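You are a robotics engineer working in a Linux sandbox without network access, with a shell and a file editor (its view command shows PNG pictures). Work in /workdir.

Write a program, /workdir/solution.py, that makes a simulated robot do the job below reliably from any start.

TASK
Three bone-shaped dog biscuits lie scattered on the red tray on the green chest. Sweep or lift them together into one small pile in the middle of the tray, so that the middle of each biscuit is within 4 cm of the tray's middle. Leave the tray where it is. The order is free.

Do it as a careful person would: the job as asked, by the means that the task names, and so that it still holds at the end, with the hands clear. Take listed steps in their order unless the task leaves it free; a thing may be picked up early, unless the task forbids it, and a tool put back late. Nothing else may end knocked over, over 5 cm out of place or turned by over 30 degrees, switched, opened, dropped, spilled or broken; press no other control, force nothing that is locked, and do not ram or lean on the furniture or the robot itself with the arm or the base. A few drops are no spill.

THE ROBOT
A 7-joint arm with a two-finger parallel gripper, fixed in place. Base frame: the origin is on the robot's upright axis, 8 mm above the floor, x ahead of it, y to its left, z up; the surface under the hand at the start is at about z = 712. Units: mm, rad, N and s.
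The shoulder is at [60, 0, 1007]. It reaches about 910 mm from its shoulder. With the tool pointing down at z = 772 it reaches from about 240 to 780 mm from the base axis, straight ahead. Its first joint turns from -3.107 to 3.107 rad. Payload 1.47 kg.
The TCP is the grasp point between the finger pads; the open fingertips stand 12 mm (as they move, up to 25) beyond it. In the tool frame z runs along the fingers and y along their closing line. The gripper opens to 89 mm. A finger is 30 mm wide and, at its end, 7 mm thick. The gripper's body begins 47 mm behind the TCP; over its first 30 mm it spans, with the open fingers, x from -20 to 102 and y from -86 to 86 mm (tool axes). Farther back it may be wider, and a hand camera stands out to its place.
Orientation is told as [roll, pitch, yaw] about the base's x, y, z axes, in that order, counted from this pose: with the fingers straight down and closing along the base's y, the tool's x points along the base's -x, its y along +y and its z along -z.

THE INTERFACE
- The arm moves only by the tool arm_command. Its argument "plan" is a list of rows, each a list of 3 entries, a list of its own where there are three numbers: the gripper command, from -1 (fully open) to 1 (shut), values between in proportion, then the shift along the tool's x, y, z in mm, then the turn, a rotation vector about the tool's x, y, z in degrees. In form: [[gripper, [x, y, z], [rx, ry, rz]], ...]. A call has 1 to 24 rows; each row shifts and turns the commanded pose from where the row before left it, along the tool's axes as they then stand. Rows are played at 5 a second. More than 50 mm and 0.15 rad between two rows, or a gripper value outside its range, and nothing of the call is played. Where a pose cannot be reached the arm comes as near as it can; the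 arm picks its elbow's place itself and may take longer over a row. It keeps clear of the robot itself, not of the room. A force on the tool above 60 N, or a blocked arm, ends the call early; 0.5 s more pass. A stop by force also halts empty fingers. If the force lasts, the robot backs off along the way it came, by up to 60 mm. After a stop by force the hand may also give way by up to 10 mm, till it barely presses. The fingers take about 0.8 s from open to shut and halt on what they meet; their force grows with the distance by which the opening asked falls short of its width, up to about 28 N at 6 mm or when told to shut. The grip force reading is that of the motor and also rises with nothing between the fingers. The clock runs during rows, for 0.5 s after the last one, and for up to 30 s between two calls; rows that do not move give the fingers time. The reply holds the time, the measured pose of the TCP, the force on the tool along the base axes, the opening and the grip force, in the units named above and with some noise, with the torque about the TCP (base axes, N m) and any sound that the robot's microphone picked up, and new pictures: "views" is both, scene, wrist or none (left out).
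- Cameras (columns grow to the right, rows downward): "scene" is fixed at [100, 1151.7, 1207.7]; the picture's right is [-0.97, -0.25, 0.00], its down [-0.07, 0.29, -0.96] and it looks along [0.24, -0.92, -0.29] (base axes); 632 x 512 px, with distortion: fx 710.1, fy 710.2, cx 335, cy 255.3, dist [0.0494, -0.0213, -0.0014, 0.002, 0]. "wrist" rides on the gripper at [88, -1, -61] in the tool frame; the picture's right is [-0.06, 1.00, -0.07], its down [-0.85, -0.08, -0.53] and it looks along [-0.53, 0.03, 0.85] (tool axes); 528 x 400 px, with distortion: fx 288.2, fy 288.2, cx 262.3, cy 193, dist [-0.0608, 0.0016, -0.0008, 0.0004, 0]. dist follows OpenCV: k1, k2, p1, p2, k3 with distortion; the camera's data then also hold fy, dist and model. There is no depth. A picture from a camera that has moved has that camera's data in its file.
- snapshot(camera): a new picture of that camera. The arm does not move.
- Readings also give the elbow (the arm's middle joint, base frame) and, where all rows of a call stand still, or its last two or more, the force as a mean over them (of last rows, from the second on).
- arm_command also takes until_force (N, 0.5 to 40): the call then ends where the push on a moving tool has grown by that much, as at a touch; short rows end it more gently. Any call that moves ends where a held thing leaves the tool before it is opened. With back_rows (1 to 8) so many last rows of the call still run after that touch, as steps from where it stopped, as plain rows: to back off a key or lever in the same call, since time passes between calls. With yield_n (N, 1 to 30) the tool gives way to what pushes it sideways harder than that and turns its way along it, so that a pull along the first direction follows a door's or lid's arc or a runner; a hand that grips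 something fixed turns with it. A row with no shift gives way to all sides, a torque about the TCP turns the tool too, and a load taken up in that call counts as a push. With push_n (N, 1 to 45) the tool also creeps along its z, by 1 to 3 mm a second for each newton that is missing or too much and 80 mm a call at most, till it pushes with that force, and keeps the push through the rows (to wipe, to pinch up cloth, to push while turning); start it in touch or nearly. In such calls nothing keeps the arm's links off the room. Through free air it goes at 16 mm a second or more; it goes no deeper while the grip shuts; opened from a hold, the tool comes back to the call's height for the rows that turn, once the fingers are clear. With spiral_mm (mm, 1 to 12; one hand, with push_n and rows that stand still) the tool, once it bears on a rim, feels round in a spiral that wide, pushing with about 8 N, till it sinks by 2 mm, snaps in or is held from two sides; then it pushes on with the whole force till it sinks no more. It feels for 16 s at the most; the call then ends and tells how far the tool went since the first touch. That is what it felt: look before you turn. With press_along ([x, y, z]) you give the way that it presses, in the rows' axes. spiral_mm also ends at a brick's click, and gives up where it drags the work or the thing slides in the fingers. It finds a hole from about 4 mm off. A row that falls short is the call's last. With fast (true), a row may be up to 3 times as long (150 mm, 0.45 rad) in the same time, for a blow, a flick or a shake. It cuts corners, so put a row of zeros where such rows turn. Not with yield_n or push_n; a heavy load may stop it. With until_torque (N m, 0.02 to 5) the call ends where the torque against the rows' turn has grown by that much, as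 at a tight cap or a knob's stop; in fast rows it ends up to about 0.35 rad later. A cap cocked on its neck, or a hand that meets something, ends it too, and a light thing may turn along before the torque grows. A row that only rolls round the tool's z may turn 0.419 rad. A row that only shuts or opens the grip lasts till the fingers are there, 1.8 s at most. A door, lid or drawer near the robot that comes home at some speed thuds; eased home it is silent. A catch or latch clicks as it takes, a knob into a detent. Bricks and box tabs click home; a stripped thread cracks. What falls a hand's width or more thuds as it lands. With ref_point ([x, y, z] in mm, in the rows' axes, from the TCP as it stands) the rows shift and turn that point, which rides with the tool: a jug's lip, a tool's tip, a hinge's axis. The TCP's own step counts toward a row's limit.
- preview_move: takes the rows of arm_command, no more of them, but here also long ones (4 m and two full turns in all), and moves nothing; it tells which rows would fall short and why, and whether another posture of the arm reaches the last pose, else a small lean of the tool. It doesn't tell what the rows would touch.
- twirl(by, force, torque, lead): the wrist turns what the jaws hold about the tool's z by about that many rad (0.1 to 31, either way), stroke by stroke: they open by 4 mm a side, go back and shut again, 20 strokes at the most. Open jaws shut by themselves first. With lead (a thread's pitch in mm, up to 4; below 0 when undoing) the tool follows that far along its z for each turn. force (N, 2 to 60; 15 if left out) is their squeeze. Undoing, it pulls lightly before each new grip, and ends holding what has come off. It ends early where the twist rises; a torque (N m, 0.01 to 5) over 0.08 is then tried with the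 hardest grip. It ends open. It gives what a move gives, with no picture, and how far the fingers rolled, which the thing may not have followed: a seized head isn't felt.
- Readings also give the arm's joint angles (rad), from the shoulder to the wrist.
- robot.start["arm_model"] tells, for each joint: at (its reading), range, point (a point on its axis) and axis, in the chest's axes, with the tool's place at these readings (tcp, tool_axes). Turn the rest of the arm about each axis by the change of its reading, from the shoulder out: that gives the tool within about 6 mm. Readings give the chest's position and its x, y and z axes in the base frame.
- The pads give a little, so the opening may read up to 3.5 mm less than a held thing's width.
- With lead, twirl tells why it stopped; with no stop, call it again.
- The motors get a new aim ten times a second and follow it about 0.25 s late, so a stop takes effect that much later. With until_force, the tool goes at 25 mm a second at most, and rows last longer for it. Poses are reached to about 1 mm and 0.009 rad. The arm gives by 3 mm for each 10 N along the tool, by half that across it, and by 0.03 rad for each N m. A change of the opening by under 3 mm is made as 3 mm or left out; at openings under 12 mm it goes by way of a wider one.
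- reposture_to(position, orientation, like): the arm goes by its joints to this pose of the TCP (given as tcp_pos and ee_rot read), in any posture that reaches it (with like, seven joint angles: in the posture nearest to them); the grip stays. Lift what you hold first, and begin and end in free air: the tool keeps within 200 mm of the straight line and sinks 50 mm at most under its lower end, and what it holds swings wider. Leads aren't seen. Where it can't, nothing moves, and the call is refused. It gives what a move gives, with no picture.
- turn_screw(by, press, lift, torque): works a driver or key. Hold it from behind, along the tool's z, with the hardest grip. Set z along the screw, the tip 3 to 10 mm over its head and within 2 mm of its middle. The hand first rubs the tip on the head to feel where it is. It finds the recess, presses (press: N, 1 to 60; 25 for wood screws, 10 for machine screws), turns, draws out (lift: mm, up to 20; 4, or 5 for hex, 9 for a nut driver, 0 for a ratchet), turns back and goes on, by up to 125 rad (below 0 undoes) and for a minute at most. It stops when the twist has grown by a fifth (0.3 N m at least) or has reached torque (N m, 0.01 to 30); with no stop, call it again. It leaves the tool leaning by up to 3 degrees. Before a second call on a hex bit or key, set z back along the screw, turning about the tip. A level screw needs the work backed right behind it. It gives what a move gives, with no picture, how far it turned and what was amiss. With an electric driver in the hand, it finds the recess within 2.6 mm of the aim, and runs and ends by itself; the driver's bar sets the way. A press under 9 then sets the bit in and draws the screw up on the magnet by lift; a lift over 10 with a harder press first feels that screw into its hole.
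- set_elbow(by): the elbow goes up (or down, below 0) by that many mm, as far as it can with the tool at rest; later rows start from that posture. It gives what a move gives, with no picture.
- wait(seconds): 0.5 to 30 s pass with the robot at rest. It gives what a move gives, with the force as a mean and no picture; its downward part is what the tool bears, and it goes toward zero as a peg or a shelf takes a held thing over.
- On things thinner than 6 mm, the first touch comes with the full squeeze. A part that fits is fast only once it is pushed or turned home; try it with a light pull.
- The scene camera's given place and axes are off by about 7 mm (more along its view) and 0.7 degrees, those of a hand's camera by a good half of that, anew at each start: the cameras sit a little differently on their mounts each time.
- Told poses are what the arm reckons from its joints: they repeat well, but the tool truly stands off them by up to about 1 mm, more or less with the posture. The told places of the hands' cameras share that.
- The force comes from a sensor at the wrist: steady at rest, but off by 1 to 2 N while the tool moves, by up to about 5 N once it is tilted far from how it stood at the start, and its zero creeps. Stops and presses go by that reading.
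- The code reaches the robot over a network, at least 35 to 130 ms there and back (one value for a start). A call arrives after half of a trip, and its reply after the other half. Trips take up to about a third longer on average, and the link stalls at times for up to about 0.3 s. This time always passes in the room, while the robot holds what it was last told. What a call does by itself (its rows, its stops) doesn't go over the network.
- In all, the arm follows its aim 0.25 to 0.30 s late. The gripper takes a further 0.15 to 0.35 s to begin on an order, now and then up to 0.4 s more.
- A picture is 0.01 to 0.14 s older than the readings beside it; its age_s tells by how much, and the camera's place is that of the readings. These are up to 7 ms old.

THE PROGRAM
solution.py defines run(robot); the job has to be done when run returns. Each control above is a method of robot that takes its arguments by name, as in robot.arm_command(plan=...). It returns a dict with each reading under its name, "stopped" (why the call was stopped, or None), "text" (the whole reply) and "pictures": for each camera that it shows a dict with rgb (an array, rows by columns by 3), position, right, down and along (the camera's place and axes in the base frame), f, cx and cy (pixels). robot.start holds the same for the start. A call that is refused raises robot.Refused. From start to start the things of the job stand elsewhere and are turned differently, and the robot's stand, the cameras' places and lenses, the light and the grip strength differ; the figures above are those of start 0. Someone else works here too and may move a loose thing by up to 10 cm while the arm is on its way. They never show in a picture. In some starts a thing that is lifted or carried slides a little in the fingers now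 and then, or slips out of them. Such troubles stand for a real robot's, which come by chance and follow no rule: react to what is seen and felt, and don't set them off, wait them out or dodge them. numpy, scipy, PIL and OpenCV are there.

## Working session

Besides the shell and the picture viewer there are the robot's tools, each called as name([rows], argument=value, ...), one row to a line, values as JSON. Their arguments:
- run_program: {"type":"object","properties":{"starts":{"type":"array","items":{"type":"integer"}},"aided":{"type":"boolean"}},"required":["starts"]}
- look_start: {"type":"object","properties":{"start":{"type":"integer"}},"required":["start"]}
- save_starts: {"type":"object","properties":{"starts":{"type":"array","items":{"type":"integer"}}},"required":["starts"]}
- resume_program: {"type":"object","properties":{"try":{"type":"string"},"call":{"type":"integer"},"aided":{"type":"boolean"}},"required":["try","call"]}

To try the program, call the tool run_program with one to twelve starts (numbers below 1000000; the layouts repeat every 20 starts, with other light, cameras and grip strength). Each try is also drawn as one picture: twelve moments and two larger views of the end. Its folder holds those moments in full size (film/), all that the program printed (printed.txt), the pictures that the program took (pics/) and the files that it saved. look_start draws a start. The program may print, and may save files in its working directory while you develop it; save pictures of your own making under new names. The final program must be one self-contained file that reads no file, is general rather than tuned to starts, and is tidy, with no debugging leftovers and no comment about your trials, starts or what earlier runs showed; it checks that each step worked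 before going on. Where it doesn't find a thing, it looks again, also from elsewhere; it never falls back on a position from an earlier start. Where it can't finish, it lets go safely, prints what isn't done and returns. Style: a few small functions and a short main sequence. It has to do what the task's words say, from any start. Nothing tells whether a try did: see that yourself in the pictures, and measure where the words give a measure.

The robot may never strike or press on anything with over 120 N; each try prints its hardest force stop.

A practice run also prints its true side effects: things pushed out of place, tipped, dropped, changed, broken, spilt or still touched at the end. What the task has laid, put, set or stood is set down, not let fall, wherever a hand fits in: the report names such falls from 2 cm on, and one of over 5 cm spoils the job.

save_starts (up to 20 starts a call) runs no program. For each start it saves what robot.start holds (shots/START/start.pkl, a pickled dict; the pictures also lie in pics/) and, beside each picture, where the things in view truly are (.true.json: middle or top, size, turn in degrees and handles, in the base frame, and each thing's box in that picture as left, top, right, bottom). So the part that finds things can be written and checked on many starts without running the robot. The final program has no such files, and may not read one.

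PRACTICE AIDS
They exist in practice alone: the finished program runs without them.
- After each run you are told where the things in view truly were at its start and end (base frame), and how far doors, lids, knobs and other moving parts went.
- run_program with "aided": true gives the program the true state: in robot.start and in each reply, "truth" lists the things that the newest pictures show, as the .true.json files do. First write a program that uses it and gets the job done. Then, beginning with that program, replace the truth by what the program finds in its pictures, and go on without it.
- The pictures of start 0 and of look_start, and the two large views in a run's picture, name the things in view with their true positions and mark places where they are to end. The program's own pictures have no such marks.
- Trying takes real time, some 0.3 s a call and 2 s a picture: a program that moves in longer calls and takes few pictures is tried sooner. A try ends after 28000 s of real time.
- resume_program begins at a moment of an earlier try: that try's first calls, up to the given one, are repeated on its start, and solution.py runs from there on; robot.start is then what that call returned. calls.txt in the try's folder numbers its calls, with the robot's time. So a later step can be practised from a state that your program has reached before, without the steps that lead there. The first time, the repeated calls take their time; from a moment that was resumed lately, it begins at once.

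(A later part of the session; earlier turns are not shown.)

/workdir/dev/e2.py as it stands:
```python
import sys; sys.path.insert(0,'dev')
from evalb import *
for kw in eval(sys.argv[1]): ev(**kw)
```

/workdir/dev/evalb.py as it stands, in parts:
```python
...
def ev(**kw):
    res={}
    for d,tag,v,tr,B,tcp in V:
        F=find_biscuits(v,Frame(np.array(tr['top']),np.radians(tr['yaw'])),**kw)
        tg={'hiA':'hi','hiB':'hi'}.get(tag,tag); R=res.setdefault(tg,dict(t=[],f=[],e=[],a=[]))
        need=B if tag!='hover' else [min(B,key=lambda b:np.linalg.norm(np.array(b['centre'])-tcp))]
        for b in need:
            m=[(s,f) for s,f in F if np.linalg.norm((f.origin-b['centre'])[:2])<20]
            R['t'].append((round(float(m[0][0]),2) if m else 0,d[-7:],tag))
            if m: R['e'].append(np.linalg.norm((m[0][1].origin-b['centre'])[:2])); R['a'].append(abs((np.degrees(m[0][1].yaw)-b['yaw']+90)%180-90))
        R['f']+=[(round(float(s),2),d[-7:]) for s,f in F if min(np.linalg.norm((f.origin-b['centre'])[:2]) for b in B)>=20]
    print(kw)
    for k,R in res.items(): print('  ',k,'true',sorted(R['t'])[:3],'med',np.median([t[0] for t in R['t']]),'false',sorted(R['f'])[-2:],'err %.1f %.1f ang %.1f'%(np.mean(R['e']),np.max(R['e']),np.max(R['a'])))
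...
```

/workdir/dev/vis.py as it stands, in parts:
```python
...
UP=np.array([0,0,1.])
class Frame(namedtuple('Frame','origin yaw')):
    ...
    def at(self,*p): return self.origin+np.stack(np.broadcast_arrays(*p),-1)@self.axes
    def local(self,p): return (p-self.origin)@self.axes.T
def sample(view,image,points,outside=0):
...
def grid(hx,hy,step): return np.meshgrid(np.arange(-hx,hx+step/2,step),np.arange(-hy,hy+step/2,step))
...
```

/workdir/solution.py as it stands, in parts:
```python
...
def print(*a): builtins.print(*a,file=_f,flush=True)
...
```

View /workdir/dev/z.png

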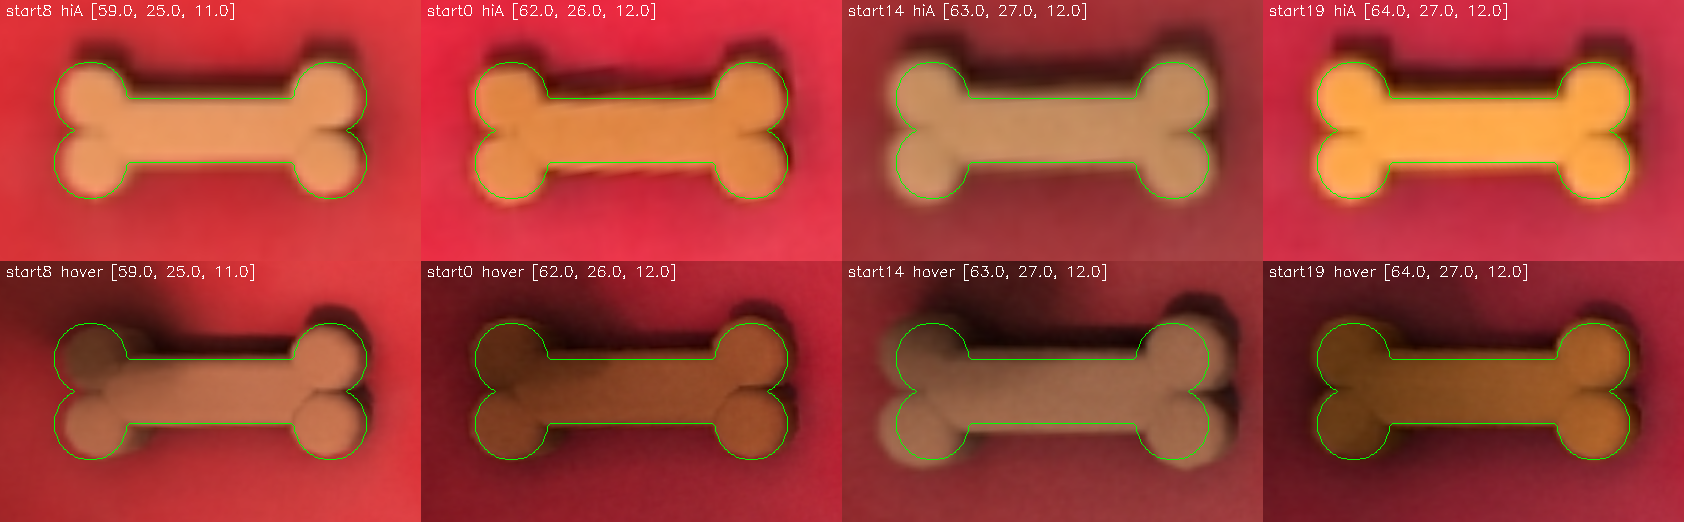

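```bash
cd /workdir; cat >> dev/vis.py <<'E'
def outline():
    around=np.exp(1j*np.radians(np.arange(-30,151,30)))
    q=np.array([np.r_[24.5+7j+7.5*around,7.5j+np.array([2.5,7.5,12.5])],np.r_[around,[1j]*3]])
    return np.hstack([q,q.conj(),-q,-q.conj()]).T
def find_biscuits(view,tray,wb=0.3,eps=0.002,sig=1.5,z=7,wl=0.05,n=5,pw=4):
    r,g,b=cv2.split(cv2.GaussianBlur(view['rgb'].astype('f4'),(0,0),0.6))
    P=tray.at(*grid(235,175,1),z)
    gy,gx=np.gradient(cv2.GaussianBlur(sample(view,(g-wb*b)/(r+10)+wl*np.log(r+10),P),(0,0),sig))
    m=np.hypot(np.hypot(gx,gy),eps)
    yaws=np.radians(np.arange(0,360,5),dtype='f4')
    resp=[np.maximum(-(gx*np.cos(a)+gy*np.sin(a))/m,0)**pw for a in yaws]
    S=np.array([sum(np.roll(resp[round(np.angle(nn,deg=True)/5)],(-round(p.imag),-round(p.real)),(0,1)) for p,nn in outline()*np.exp(1j*a))/40 for a in yaws[:36]])
    best=S.max(0); best[(np.abs(tray.local(P)[...,:2])>[200,140]).any(-1)]=0; out=[]
    for _ in range(n):
        i=np.unravel_index(best.argmax(),best.shape)
        f=Frame(P[i]-UP*z,tray.yaw+yaws[S[:,i[0],i[1]].argmax()]); out.append((best[i],f))
        best[(np.abs(f.local(P)[...,:2])<[42,21]).all(-1)]=-1
    return out
E
sed -i "s/np.radians(tr\['yaw'\])),\*\*kw/np.radians(tr['yaw']+2)),**kw/" dev/evalb.py
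time (python3 dev/e2.py "[dict(),dict(pw=8)]" > /tmp/a &  python3 dev/e2.py "[dict(eps=0.001),dict(wl=0.12,pw=6)]" > /tmp/b; wait); cat /tmp/a /tmp/b
```

```text
{}
   hi true [(0.88, '_start8', 'hiB'), (0.89, 'start24', 'hiB'), (0.89, 'start24', 'hiB')] med 0.94 false [(0.5, 'start24'), (0.54, '_start5')] err 5.3 15.9 ang 3.0
   hover true [(0.78, '_start8', 'hover'), (0.79, 'start13', 'hover'), (0.87, '_start1', 'hover')] med 0.95 false [(0.58, 'start17'), (0.59, 'start24')] err 4.0 10.9 ang 3.0
   end150 true [(0.68, '_start8', 'end150'), (0.72, 'start24', 'end150'), (0.73, '_start8', 'end150')] med 0.805 false [(0.55, 'start19'), (0.57, '_start0')] err 4.0 10.8 ang 4.0
   end true [(0.69, 'start24', 'end'), (0.71, '_start8', 'end'), (0.71, 'start27', 'end')] med 0.79 false [(0.5, '_start4'), (0.53, '_start5')] err 5.6 19.3 ang 4.0
{'pw': 8}
   hi true [(0.78, '_start8', 'hiB'), (0.81, 'start24', 'hiB'), (0.81, 'start24', 'hiB')] med 0.89 false [(0.4, 'start17'), (0.41, '_start5')] err 5.3 15.9 ang 3.0
   hover true [(0.67, '_start8', 'hover'), (0.69, 'start13', 'hover'), (0.79, '_start1', 'hover')] med 0.91 false [(0.48, 'start17'), (0.48, 'start24')] err 4.0 10.9 ang 3.0
   end150 true [(0.61, '_start8', 'end150'), (0.65, '_start8', 'end150'), (0.65, 'start24', 'end150')] med 0.77 false [(0.43, '_start0'), (0.44, 'start19')] err 4.3 19.3 ang 4.0
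   end true [(0.62, '_start8', 'end'), (0.62, 'start24', 'end'), (0.64, 'start27', 'end')] med 0.74 false [(0.4, 'start24'), (0.42, '_start5')] err 5.8 19.7 ang 4.0
{'eps': 0.001}
   hi true [(0.89, '_start8', 'hiB'), (0.89, 'start24', 'hiB'), (0.9, 'start12', 'hiB')] med 0.95 false [(0.58, '_start9'), (0.6, '_start5')] err 5.3 15.9 ang 3.0
   hover true [(0.83, '_start8', 'hover'), (0.84, 'start13', 'hover'), (0.9, '_start1', 'hover')] med 0.96 false [(0.63, '_start0'), (0.63, '_start8')] err 4.0 10.9 ang 3.0
   end150 true [(0.69, '_start8', 'end150'), (0.73, 'start24', 'end150'), (0.75, '_start8', 'end150')] med 0.815 false [(0.61, '_start9'), (0.62, '_start3')] err 4.0 10.8 ang 4.0
   end true [(0.7, 'start24', 'end'), (0.72, '_start8', 'end'), (0.72, 'start27', 'end')] med 0.8 false [(0.57, '_start4'), (0.58, '_start5')] err 5.5 19.3 ang 4.0
{'wl': 0.12, 'pw': 6}
   hi true [(0.83, '_start8', 'hiB'), (0.84, '_start1', 'hiB'), (0.86, 'start24', 'hiB')] med 0.93 false [(0.45, 'start17'), (0.46, '_start5')] err 5.3 16.5 ang 3.0
   hover true [(0.68, '_start8', 'hover'), (0.73, 'start13', 'hover'), (0.81, '_start1', 'hover')] med 0.935 false [(0.53, 'start14'), (0.54, 'start24')] err 4.0 10.9 ang 3.0
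   end150 true [(0.64, '_start8', 'end150'), (0.66, '_start8', 'end150'), (0.69, 'start24', 'end150')] med 0.79 false [(0.48, '_start4'), (0.49, '_start0')] err 4.2 19.2 ang 4.0
   end true [(0.66, 'start24', 'end'), (0.67, '_start8', 'end'), (0.67, 'start27', 'end')] med 0.77 false [(0.42, 'start62'), (0.44, '_start5')] err 5.5 19.3 ang 4.0
real	1m19.620s
user	2m24.218s
sys	0m12.235s
```

```bash
cd /workdir; cat > dev/main.py <<'E'
"""Gather three dog biscuits into one small pile in the middle of the red tray.

The hand camera surveys the tray from both ends. Each biscuit is lifted into a lane near
the middle, with room for the fingers, and the shut fingers then sweep the three together.
Every step is chosen from a fresh survey. Lengths are in mm, angles in rad.
"""
from collections import namedtuple

import cv2
import numpy as np
from scipy.optimize import least_squares
from scipy.spatial.transform import Rotation

COUNT = 3
PILE_RADIUS = 35                    # the 40 asked for, less a margin for the measurement
MAX_STEPS = 14
CHEST_TOP = 712                     # rough; the tray's floor is found by touch
TRAY_HALF = np.array([210, 150])    # rough; the rim is fitted in the pictures
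RIM_HEIGHT, RIM_WALL = 45, 5
BISCUIT_HALF = np.array([31, 13])
FULL_OPEN, GRIP_OPEN, GRIP_SHUT, PUSH_OPEN = 89, 48, 18, 4
TIP_REACH, TIP_THICK = 25, 7        # the fingertips: beyond the TCP, and their thickness
FINGER_HALF, FINGER_THICK = 15, 14  # the fingers above their tips
LEAN = 0.21                         # keeps the back of the hand off things beside the tray
LIFT = 16                           # just clears a lying biscuit
TOUCH = 4                           # N
UP = np.array([0.0, 0.0, 1.0])


class Unfinished(Exception):
    """The job cannot be carried on."""


class Frame(namedtuple("Frame", "origin yaw")):
    """A level frame on the tray's floor. A hand's frame has its camera towards -x."""

    @property
    def axes(self):
        c, s = np.cos(self.yaw), np.sin(self.yaw)
        return np.array([[c, s, 0], [-s, c, 0], [0, 0, 1]])

    def at(self, x, y, z=0):
        return self.origin + np.stack(np.broadcast_arrays(x, y, z), -1) @ self.axes

    def local(self, points):
        return ((points - self.origin) @ self.axes.T)[..., :2]

    def outside(self, half, points):
        """How far the points lie outside a rectangle round the origin (below 0: inside)."""
        return (np.abs(self.local(points)) - half).max(-1)

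    def both_ways(self):
        return [self, Frame(self.origin, self.yaw + np.pi)]


def wrap(angle, period=2 * np.pi):
    return (angle + period / 2) % period - period / 2


def bearing(point):
    """Direction of a point from the shoulder."""
    return np.arctan2(point[1], point[0] - 60)


def tool_axes(angles):
    return Rotation.from_euler("xyz", angles).as_matrix() @ np.diag([-1, 1, -1])


# ---------------------------------------------------------------- moving

class Hand:
    """Moves the fingertips to places in the base frame and keeps the newest readings."""

    def __init__(self, robot):
        self.robot, self.now = robot, robot.start
        self.opening = FULL_OPEN
        self.camera_shift = np.zeros(3)     # correction of the camera's told place, in tool axes

    @property
    def axes(self):
        return tool_axes(self.now["ee_rot"])

    @property
    def tip(self):
        return self.now["tcp_pos"] + TIP_REACH * self.axes[:, 2]

    @property
    def holding(self):
        return GRIP_SHUT + 3 < self.now["gripper_width"] < 2 * BISCUIT_HALF[1] + 6

    def turn_to(self, frame):
        """The turn to the frame's yaw that keeps the last joint within its range."""
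        joint = self.now["joint angles"][6] + bearing(frame.origin) - bearing(self.tip)
        return joint + wrap(frame.yaw - self.now["ee_rot"][2] - joint)

    def play(self, steps, **options):
        """Play (shift, turn) steps. False if they were stopped early."""
        plan = [[1 - 2 * self.opening / FULL_OPEN, shift, turn] for shift, turn in steps]
        for first in range(0, len(plan), 24):
            self.now = self.robot.arm_command(plan=plan[first:first + 24], **options)
            if self.now["stopped"]:
                return False
        return True

    def move(self, tip, yaw=None, lean=0.0, step=40, **options):
        """Go straight to a place, leaning towards the camera's side. False if stopped early."""
        start = np.array(self.now["ee_rot"])
        turn = 0 if yaw is None else self.turn_to(Frame(tip, yaw))
        end = np.array([0, -lean, start[2] + turn])
        way = tip - TIP_REACH * tool_axes(end)[:, 2] - self.now["tcp_pos"]
        rows = 1 + int(max(np.linalg.norm(way) / step, np.linalg.norm(end - start) / 0.14))
        path = [tool_axes(angles) for angles in np.linspace(start, end, rows + 1)]
        return self.play([((way @ a / rows).tolist(),
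                           Rotation.from_matrix(a.T @ b).as_rotvec(degrees=True).tolist())
                          for a, b in zip(path, path[1:])], **options)

    def grip(self, opening):
        self.opening = min(opening, FULL_OPEN)
        self.play([([0, 0, 0], [0, 0, 0])] * 2)

    def withdraw(self, distance=70):
        """Back out along the fingers."""
        self.play([([0, 0, -distance / 3], [0, 0, 0])] * 3)

    def let_go(self):
        self.grip(self.now["gripper_width"] + 9)
        self.withdraw()

    def look(self):
        self.now = self.robot.snapshot(camera="wrist")
        return dict(self.now["pictures"]["wrist"], tool_axes=self.axes)

    def corrected(self, view):
        return dict(view, position=view["position"] + view["tool_axes"] @ self.camera_shift)


# ---------------------------------------------------------------- seeing

def grid(half, step):
    return np.meshgrid(*(np.arange(-h, h + step / 2, step) for h in half))


def sample(view, image, points):
    """The image's values at a grid of points in the room; 0 where they are out of view."""
    axes = np.array([view["right"], view["down"], view["along"]])
    x, y, z = np.moveaxis((points - view["position"]) @ axes.T, -1, 0)
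    x, y = np.clip([x, y] / np.maximum(z, 1), -1.6, 1.6)
    k1, k2, p1, p2, k3 = view["dist"]
    r2 = x * x + y * y
    radial = 1 + r2 * (k1 + r2 * (k2 + r2 * k3))
    u = view["cx"] + view["f"] * (x * radial + 2 * p1 * x * y + p2 * (r2 + 2 * x * x))
    v = view["cy"] + view["fy"] * (y * radial + 2 * p2 * x * y + p1 * (r2 + 2 * y * y))
    return cv2.remap(np.float32(image), np.float32(u), np.float32(v), cv2.INTER_LINEAR)


def channels(view):
    return cv2.split(cv2.GaussianBlur(np.float32(view["rgb"]), (0, 0), 0.6))


def redness(view):
    """+1 where the picture is tray red, -1 elsewhere."""
    r, g, b = channels(view)
    return np.where((r > 1.9 * g + 6) & (r > 1.3 * b) & (g - b < 0.36 * (r - b)), 1, -1)


def spot_tray(views, floor):
    """The rough frame of the tray-sized red rectangle within reach, or None."""
    points = Frame(np.array([550, 0, floor]), 0).at(*grid((500, 900), 10))
    red = sum(sample(view, redness(view), points + 0.75 * RIM_HEIGHT * UP) for view in views)
    patch = Frame(0, 0).at(*grid((300, 300), 10))
    best, tray = 0.5, None
    for yaw in np.radians(np.arange(0, 180, 5)):
        gap = Frame(0, yaw).outside(TRAY_HALF, patch)
        score = cv2.filter2D(red, -1, (2 * (gap < 0) - (gap < 40)) / np.sum(gap < 0))
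        if score.max() > best:
            best, tray = score.max(), Frame(points.reshape(-1, 3)[score.argmax()], yaw)
    return tray


def fit_rim(view, rough):
    """The tray's frame from a rectangle fitted to its rim, or None if a side is not seen."""
    points = rough.at(*grid(TRAY_HALF + 50, 1))
    red = np.uint8(sample(view, redness(view), points + RIM_HEIGHT * UP) > 0)
    outlines, _ = cv2.findContours(red, cv2.RETR_EXTERNAL, cv2.CHAIN_APPROX_NONE)
    columns, rows = max(outlines, key=cv2.contourArea)[:, 0].T

    def frame(fit):
        return Frame(rough.at(fit[0], fit[1]), rough.yaw + fit[2])

    result = least_squares(lambda fit: frame(fit).outside(fit[3:], points[rows, columns]),
                           [0, 0, 0, *TRAY_HALF], loss="cauchy", f_scale=2)
    whole = np.allclose(result.x[3:], TRAY_HALF, rtol=0.12) and np.median(np.abs(result.fun)) < 3
    return frame(result.x) if whole else None


def bone_outline():
    """Points on a biscuit's outline with their outward normals, as complex numbers."""
    around = np.exp(1j * np.radians(np.arange(-30, 151, 30)))
    knob, shaft = 24.2 + 6.8j + 7.3 * around, 7.2j + np.array([2.5, 7.5, 12.5])
    quarter = np.array([[*knob, *shaft], [*around, 1j, 1j, 1j]])
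    return np.hstack([quarter, quarter.conj(), -quarter, -quarter.conj()]).T


def bone_scores(view, points):
    """How well the picture's edges follow a bone (0 to 1), for each 5 degrees and each point."""
    r, g, b = channels(view)
    tan = sample(view, (g - 0.3 * b) / (r + 10) + 0.08 * np.log(r + 10), points + 7 * UP)
    dy, dx = np.gradient(cv2.GaussianBlur(tan, (0, 0), 1.5))
    size = np.hypot(np.hypot(dx, dy), 0.002)
    facing = [np.maximum(-(dx * np.cos(a) + dy * np.sin(a)) / size, 0) ** 6
              for a in np.radians(np.arange(0, 360, 5, dtype=np.float32))]
    return np.array([np.mean([np.roll(facing[round(np.angle(normal, deg=True) / 5)],
                                      (-round(point.imag), -round(point.real)), (0, 1))
                              for point, normal in bone_outline() * np.exp(1j * yaw)], axis=0)
                     for yaw in np.radians(np.arange(0, 180, 5))])


def find_biscuits(views, tray):
    """Frames of the biscuits that the views show on the tray, the surest first."""
    points = tray.at(*grid(TRAY_HALF + 20, 1))
    scores = np.max([bone_scores(view, points) for view in views], axis=0)
    best = scores.max(0) * (tray.outside(TRAY_HALF, points) < -RIM_WALL)
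    found = []
    while len(found) < COUNT and best.max() > 0.57:
        row, column = np.unravel_index(best.argmax(), best.shape)
        yaw = tray.yaw + np.radians(5 * scores[:, row, column].argmax())
        found.append(Frame(points[row, column], yaw))
        best[found[-1].outside(BISCUIT_HALF, points) < 7] = 0
    return found


def search_tray(hand):
    """The tray's rough frame from the first pictures, else from a look round."""
    tray = spot_tray(hand.now["pictures"].values(), CHEST_TOP)
    for direction in (0.3, -0.3, 0.9):
        if tray is None:
            hand.move(Frame(CHEST_TOP * UP, direction).at(400, 0, 320), direction - 0.5)
            tray = spot_tray([hand.look()], CHEST_TOP)
    if tray is None:
        raise Unfinished("the red tray was not found, so no biscuit was moved")
    return tray


def measure_tray(hand, tray):
    """The tray's frame and a view from each end; the camera's error cancels between the two."""
    for height in (350, 380, 330, 400):
        views, rims = [], []
        for end in sorted(tray.both_ways(), key=lambda way: abs(hand.turn_to(way))):
            hand.move(end.at(-125, 0, height), end.yaw)
            views.append(hand.look())
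            rough = spot_tray(views[-1:], tray.origin[2])
            rims.append(rough and fit_rim(views[-1], rough))
            tray = rough or tray
        first, second = rims
        if first and second and np.linalg.norm(first.origin - second.origin) < 60:
            middle = (first.origin + second.origin) / 2
            hand.camera_shift = (middle - second.origin) @ hand.axes
            tray = Frame(middle, first.yaw + wrap(second.yaw - first.yaw, np.pi) / 2)
            if np.linalg.norm(middle - end.origin) < 30:
                return tray, [hand.corrected(view) for view in views]
    raise Unfinished("the tray's middle could not be measured, so the pile is not confirmed")


def survey(hand, tray):
    """The tray and the biscuits as they lie now, with closer looks if one is missing."""
    hand.opening = FULL_OPEN
    tray, views = measure_tray(hand, tray)
    biscuits = find_biscuits(views, tray)
    for end in reversed(tray.both_ways()):
        if len(biscuits) < COUNT:
            hand.move(end.at(0, 0, 190), end.yaw)
            views.append(hand.corrected(hand.look()))
            biscuits = find_biscuits(views, tray)
    return tray, biscuits


# ---------------------------------------------------------------- choosing

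def distance(a, b):
    return np.linalg.norm(a.local(b.origin))


def gap_to(biscuits, points):
    return min((b.outside(BISCUIT_HALF, points).min() for b in biscuits), default=np.inf)


def in_lane(tray, biscuit):
    """Whether the biscuit lies so that a sweep across the tray takes it to the middle."""
    along, across = np.abs(tray.local(biscuit.origin))
    return along < 14 and across < 85 and abs(wrap(biscuit.yaw - tray.yaw, np.pi)) < 0.25


def free_lane(tray, others, side=1):
    """The place nearest the middle with room for a biscuit and the fingers beside it."""
    places = [Frame(tray.at(x, y), tray.yaw) for x in (0, 80, -80)
              for y in sorted(range(-78, 79, 2), key=lambda y: abs(y - 0.9 * side) - 0.2 * side * y)]
    return max(places, key=lambda p: min(gap_to(others, p.at(*grid((36, 32), 4))), 2))


def awkwardness(tray, pose):
    """Grows as the hand's body nears or overhangs the rim, or its last joint nears its stop."""
    body = pose.at([-125, -15, -15, 32], [0, 75, -75, 0])
    near_stop = abs(wrap(pose.yaw - bearing(pose.origin))) < 0.35
    return np.maximum(tray.outside(TRAY_HALF, body) + [80, 0, 0, 20], 0).sum() + 200 * near_stop


def choose_grip(tray, biscuit, others):
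    """The hand's frame for a grip across the biscuit, or None if there is no room for one."""
    grips = [Frame(way.at(-10, 0), way.yaw) for way in biscuit.both_ways()]
    for grip in sorted(grips, key=lambda g: np.linalg.norm(tray.local(g.at(-125, 0)))):
        jaws = grip.at(*grid((FINGER_HALF, GRIP_OPEN / 2 + FINGER_THICK), 2))
        room = min(gap_to(others, jaws), -tray.outside(TRAY_HALF - RIM_WALL, jaws).max())
        if room > 2 and awkwardness(tray, grip) < 15:
            return grip
    return None


# ---------------------------------------------------------------- acting

def feel_floor(hand, tray, biscuits):
    """The tray's frame at the height where the fingers touch a bare spot of its floor."""
    spot = free_lane(tray, biscuits)
    hand.opening = GRIP_SHUT
    hand.move(spot.at(0, 0, 55))
    hand.move(spot.at(0, 0, -30), step=3.6, until_force=TOUCH)
    if not -27 < hand.tip[2] - spot.origin[2] < 45:
        raise Unfinished("the tray's floor was not felt, so the biscuits are not gathered")
    tray = Frame(np.append(tray.origin[:2], hand.tip[2]), tray.yaw)
    hand.withdraw()
    return tray


def hover(hand, tray, pose, lean):
    """Turn high over the middle, then come down towards the pose without overhanging the rim."""
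    x, y = np.clip(tray.local(pose.at(-80 * np.tan(lean), 0)), 80 - TRAY_HALF, TRAY_HALF - 80)
    return hand.move(tray.at(0, 0, 200), pose.yaw) and hand.move(tray.at(x, y, 80), pose.yaw, lean, 25)


def pick(hand, tray, biscuit, others, lean):
    """Take a close look at the biscuit and grip it. False if it is not in the fingers."""
    hand.opening = GRIP_OPEN
    rough = choose_grip(tray, biscuit, others)
    if not hover(hand, tray, rough, lean):
        return False
    seen = [b for b in find_biscuits([hand.corrected(hand.look())], tray)
            if distance(b, biscuit) < 15 and abs(wrap(b.yaw - biscuit.yaw, np.pi)) < 0.3]
    if not seen:
        return False
    grip = Frame(rough.origin + (seen[0].origin - biscuit.origin) / 2, rough.yaw)
    if not hand.move(grip.at(-5, 0, 30), grip.yaw, lean, 8, until_force=TOUCH):
        return False
    if not hand.move(grip.at(0, 0, 1.5 + FINGER_HALF * np.sin(lean)), grip.yaw, lean, 4, until_force=TOUCH):
        hand.withdraw(4)
    hand.grip(GRIP_SHUT)
    return hand.holding


def lay(hand, place, lean):
    """Carry the held biscuit low over the floor and set it down. False if it did not arrive."""
    place = min(place.both_ways(), key=lambda way: abs(hand.turn_to(way)))
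    down = place.at(-10, 0, 1 + FINGER_HALF * np.sin(lean))
    raised = hand.tip + LIFT * UP
    over = np.append(down[:2], raised[2])
    arrived = (hand.move(raised, None, lean, 8) and hand.move(over, None, lean, 15)
               and hand.move(over, place.yaw, lean))
    if hand.holding:
        hand.move(down if arrived else np.append(hand.tip[:2], down[2]), None, lean, 3, until_force=TOUCH)
    return arrived and hand.holding


def drag(hand, tray, biscuit, others):
    """Slide a hemmed-in biscuit under the fingertips to where it can be gripped."""
    ways = [Frame(biscuit.origin, yaw) for yaw in np.radians(np.arange(0, 360, 15))]
    pose = min(ways, key=lambda way: awkwardness(tray, way))
    goals = [Frame(way.at(length, 0), biscuit.yaw) for way in ways for length in (40, 70)]
    goal = min(goals, key=lambda g: (gap_to(others, g.at(*grid(BISCUIT_HALF, 2))) < 10,
                                     choose_grip(tray, g, others) is None, distance(tray, g)))
    hand.opening, lean = PUSH_OPEN, 2 * LEAN
    top = pose.at(FINGER_HALF * np.cos(lean), 0, FINGER_HALF * np.sin(lean))
    landed = (hover(hand, tray, pose, lean) and hand.move(top + 25 * UP, None, lean, 8, until_force=TOUCH)
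              and not hand.move(top + 4 * UP, None, lean, 2, until_force=TOUCH))
    return landed and hand.move(hand.tip + goal.origin - biscuit.origin, None, lean, 5, push_n=TOUCH)


def sweep(hand, tray, biscuits, width):
    """Push the biscuits together from both sides with the backs of the shut fingertips."""
    hand.opening = PUSH_OPEN
    row = min(tray.both_ways(), key=lambda way: abs(hand.turn_to(way)))
    stop = (COUNT * width + PUSH_OPEN) / 2 + TIP_THICK - 0.5
    for side in (1, -1):
        outermost = max(width, *(side * row.local(b.origin)[1] for b in biscuits))
        begin = stop + outermost - width + 15
        hand.move(row.at(0, side * min(begin, 85), 30), row.yaw)
        if (hand.move(row.at(0, side * begin, 22), step=8, until_force=TOUCH)
                and hand.move(row.at(0, side * begin, 5), step=4, until_force=TOUCH)):
            hand.move(row.at(0, side * stop, 5), step=5, until_force=TOUCH)
            hand.move(hand.tip + side * 5 * row.axes[1])
        hand.withdraw(30)


def bring_in(hand, tray, biscuit, others, lean):
    """One go at a stray biscuit. Gives its width if it was laid in a lane."""
    if choose_grip(tray, biscuit, others) is None:
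        drag(hand, tray, biscuit, others)
        hand.withdraw()
        return None
    lane = free_lane(tray, others, np.sign(tray.local(biscuit.origin)[1]))
    laid = pick(hand, tray, biscuit, others, lean) and lay(hand, lane, lean)
    width = hand.now["gripper_width"]
    hand.let_go()
    return width if laid else None


def gather(hand):
    tray, biscuits = survey(hand, search_tray(hand))
    hand.now = hand.robot.set_elbow(by=200)
    tray = feel_floor(hand, tray, biscuits)
    width, lean = 2 * BISCUIT_HALF[1], LEAN
    for steps_left in range(MAX_STEPS, -1, -1):
        tray, biscuits = survey(hand, tray)
        piled = sum(distance(tray, b) < PILE_RADIUS for b in biscuits)
        if piled == COUNT:
            return [round(distance(tray, b)) for b in biscuits]
        if not steps_left:
            raise Unfinished(f"only {piled} of {COUNT} biscuits are seen in the tray's middle")
        strays = [b for b in biscuits if not in_lane(tray, b)]
        if strays:
            stray = min(strays, key=lambda b: np.linalg.norm(tray.local(b.origin) * [1, 2]))
            measured = bring_in(hand, tray, stray, [b for b in biscuits if b is not stray], lean)
            width, lean = (measured, LEAN) if measured else (width, 3 * LEAN - lean)
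        elif len(biscuits) == COUNT:
            sweep(hand, tray, biscuits, width)


def run(robot):
    hand = Hand(robot)
    try:
        print(f"Done: the biscuits lie {gather(hand)} mm from the tray's middle.")
    except (Unfinished, robot.Refused) as reason:
        print(f"Not done: {reason}.")
        hand.let_go()
E
cat > dev/logger.py <<'E'


# ---- development logging
import pickle as _pk, inspect as _in
_run = run
class _Proxy:
    def __init__(s, robot):
        s._r = robot; s.start = {k: v for k, v in robot.start.items() if k != 'truth'}; s.Refused = robot.Refused; s.log = [('start', robot.start)]; s.f = open('out.txt', 'w')
    def __getattr__(s, name):
        def call(**kw):
            r = getattr(s._r, name)(**kw)
            fr = _in.currentframe().f_back; names = []
            while fr and fr.f_code.co_name not in ('run', 'gather'): names.append(fr.f_code.co_name); fr = fr.f_back
            tag = '/'.join(n for n in names[::-1] if n not in ('play', 'survey', 'bring_in'))
            print(tag or name, r['t'], r['tcp_pos'], r['ee_rot'], 'w', r['gripper_width'], 'F', r['ft_force'], 'j7', r['joint angles'][6], (r['stopped'] or '')[:110], [l for l in r['text'].split('\n') if 'sound' in l or 'heard' in l] or '', file=s.f, flush=True)
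            if r.get('pictures'): s.log.append((tag, r))
            return {k: v for k, v in r.items() if k != 'truth'}
        return call
def run(robot):
    p = _Proxy(robot)
    try:
        if '_setup' in globals(): _setup(p)
        _run(p)
    finally: _pk.dump(p.log, open('log.pkl', 'wb'))
E
cat > dev/evalt.py <<'E'
import sys,pickle,glob,time,numpy as np
sys.path.insert(0,'dev'); from main import *
for d in sorted(glob.glob('runs/00[34]_start*')):
    L=pickle.load(open(d+'/log.pkl','rb'))
    tr=[t for t in L[0][1]['truth'] if t['name']=='red lid'][0]; T=Frame(np.array(tr['top']),np.radians(tr['yaw']))
    def e(f): return None if f is None else (*np.round(T.local(f.origin),1).tolist(),round(np.degrees(wrap(f.yaw-T.yaw,np.pi))))
    P=L[0][1]['pictures']
    out=[e(spot_tray(P.values(),712)),e(spot_tray([P['scene']],712))]
    V=[r['pictures']['wrist'] for t,r in L if t in('hiA','hiB')]
    t0=time.process_time()
    R=[fit_rim(v,spot_tray([v],T.origin[2])) for v in V]; t1=time.process_time()
    m=(R[0].origin+R[1].origin)/2
    B=find_biscuits([dict(v,position=v['position']+m-r.origin) for v,r in zip(V,R)],Frame(m,R[0].yaw)); t2=time.process_time()
    TB=[np.array(t['centre']) for t in L[1][1]['truth'] if t['name']=='dog biscuit']
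    print(d[-7:],*out,'|',e(R[0]),e(Frame(m,T.yaw))[:2],[round(float(min(np.linalg.norm(b.local(t)) for t in TB)),1) for b in B],'%.1f %.1f'%(t1-t0,t2-t1))
E
python3 dev/evalt.py
```

```text
_start0 (-6.7, -20.8, 3) (-26.7, -20.1, 3) | (2.6, -0.6, -1) (-0.5, -0.1) [1.7, 2.0, 2.0] 0.2 0.6
_start1 (-21.8, 14.4, 0) (-21.8, 14.4, 0) | (2.7, -2.3, 1) (-0.6, -0.2) [3.5, 2.4, 1.7] 0.1 0.6
start10 (5.8, -7.4, 1) (-133.4, -22.1, 86) | (2.0, -1.8, 0) (-0.3, 0.1) [1.4, 1.8, 2.3] 0.1 0.6
start11 (-64.3, 15.9, -89) (-43.2, -43.8, 1) | (0.6, -3.0, 0) (-1.4, -0.4) [1.3, 0.7, 2.7] 0.1 0.6
_start2 (-2.4, -16.8, 0) (-119.4, -16.9, -90) | (3.4, -0.5, 0) (-0.1, 0.0) [3.7, 5.2, 3.8] 0.1 0.7
_start3 (-10.0, -0.7, -1) (-40.6, 7.2, 4) | (0.1, 7.8, 0) (-1.7, -0.5) [3.8, 2.2, 4.7] 0.1 0.5
_start4 (-61.3, -18.9, 89) (-131.3, -17.7, 89) | (-0.0, -6.9, 0) (-3.0, -0.5) [2.4, 1.2, 1.9] 0.1 0.6
_start5 (2.9, -3.1, -6) (-107.2, -11.1, 89) | (2.1, 0.4, 0) (0.5, 0.5) [1.8, 1.2, 2.8] 0.1 0.6
_start6 (-15.2, -16.2, 1) (-9.2, 5.3, 6) | (-10.5, 8.5, -1) (-1.9, 0.7) [4.0, 3.7, 4.2] 0.1 0.6
_start7 (8.8, 4.5, 3) (-101.1, -1.3, 3) | (0.7, 7.0, 0) (-0.3, -0.2) [1.0, 1.2, 2.8] 0.1 0.6
_start8 (-17.4, -10.9, -1) (-27.2, -9.0, -1) | (-1.6, 7.1, -1) (-1.0, 0.7) [4.7, 4.4, 5.7] 0.1 0.6
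_start9 (-5.0, -18.3, -2) (-15.0, -18.8, -2) | (1.1, 4.9, 0) (-1.1, 0.9) [2.1, 1.5, 0.9] 0.1 0.6
start12 (-26.9, -2.8, 1) (-28.9, 17.1, 1) | (5.8, -5.8, 0) (0.1, -0.7) [2.6, 2.6, 1.7] 0.1 0.6
start13 (-16.5, -14.6, -4) (64.1, -17.2, 1) | (-1.2, -6.0, 0) (-2.7, -0.1) [2.6, 1.3, 3.1] 0.1 0.6
start14 (-4.8, -22.8, -2) (8.0, 56.8, 3) | (-5.2, 1.8, 0) (-1.1, -0.5) [2.4, 3.1, 3.4] 0.1 0.5
start15 (3.8, 9.1, 6) (-76.1, 7.7, 1) | (0.8, 0.1, 0) (0.2, -0.3) [3.7, 3.4, 2.5] 0.2 0.6
start16 (-23.8, -6.5, -1) (-28.5, 44.2, -1) | (2.6, 8.1, -1) (-0.3, -0.5) [1.6, 3.3, 3.3] 0.1 0.5
start17 (-4.0, -2.1, -4) (-24.1, 7.6, 1) | (0.5, -1.0, 0) (-1.4, 0.1) [3.1, 2.8, 3.1] 0.1 0.5
start18 (-22.0, -31.0, -5) (-32.0, -41.0, -5) | (0.8, 1.6, -1) (-0.9, -1.3) [1.0, 0.6, 2.7] 0.1 0.6
start19 (-27.8, 13.0, -1) (-28.8, 3.0, -1) | (-5.4, -4.0, 0) (-0.8, -0.5) [4.1, 4.3, 4.4] 0.1 0.6
start24 (-0.5, 30.0, -1) (-151.7, -37.4, 89) | (4.4, 3.8, -1) (-1.7, 0.9) [4.9, 5.6, 4.3] 0.1 0.6
start27 (-20.1, -17.1, -2) (-31.2, 2.4, 3) | (-0.9, 1.4, 0) (-0.2, -1.0) [3.9, 4.6, 3.7] 0.1 0.6
start41 (-89.8, -19.9, 10) (-97.5, -13.5, 5) | (-3.1, -4.9, 1) (-0.5, -0.7) [0.5, 0.7, 4.8] 0.1 0.6
start62 (-5.8, -7.4, 0) (70.2, -11.7, 0) | (8.5, 2.7, 0) (1.1, 1.1) [4.3, 5.0, 5.5] 0.1 0.6
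```

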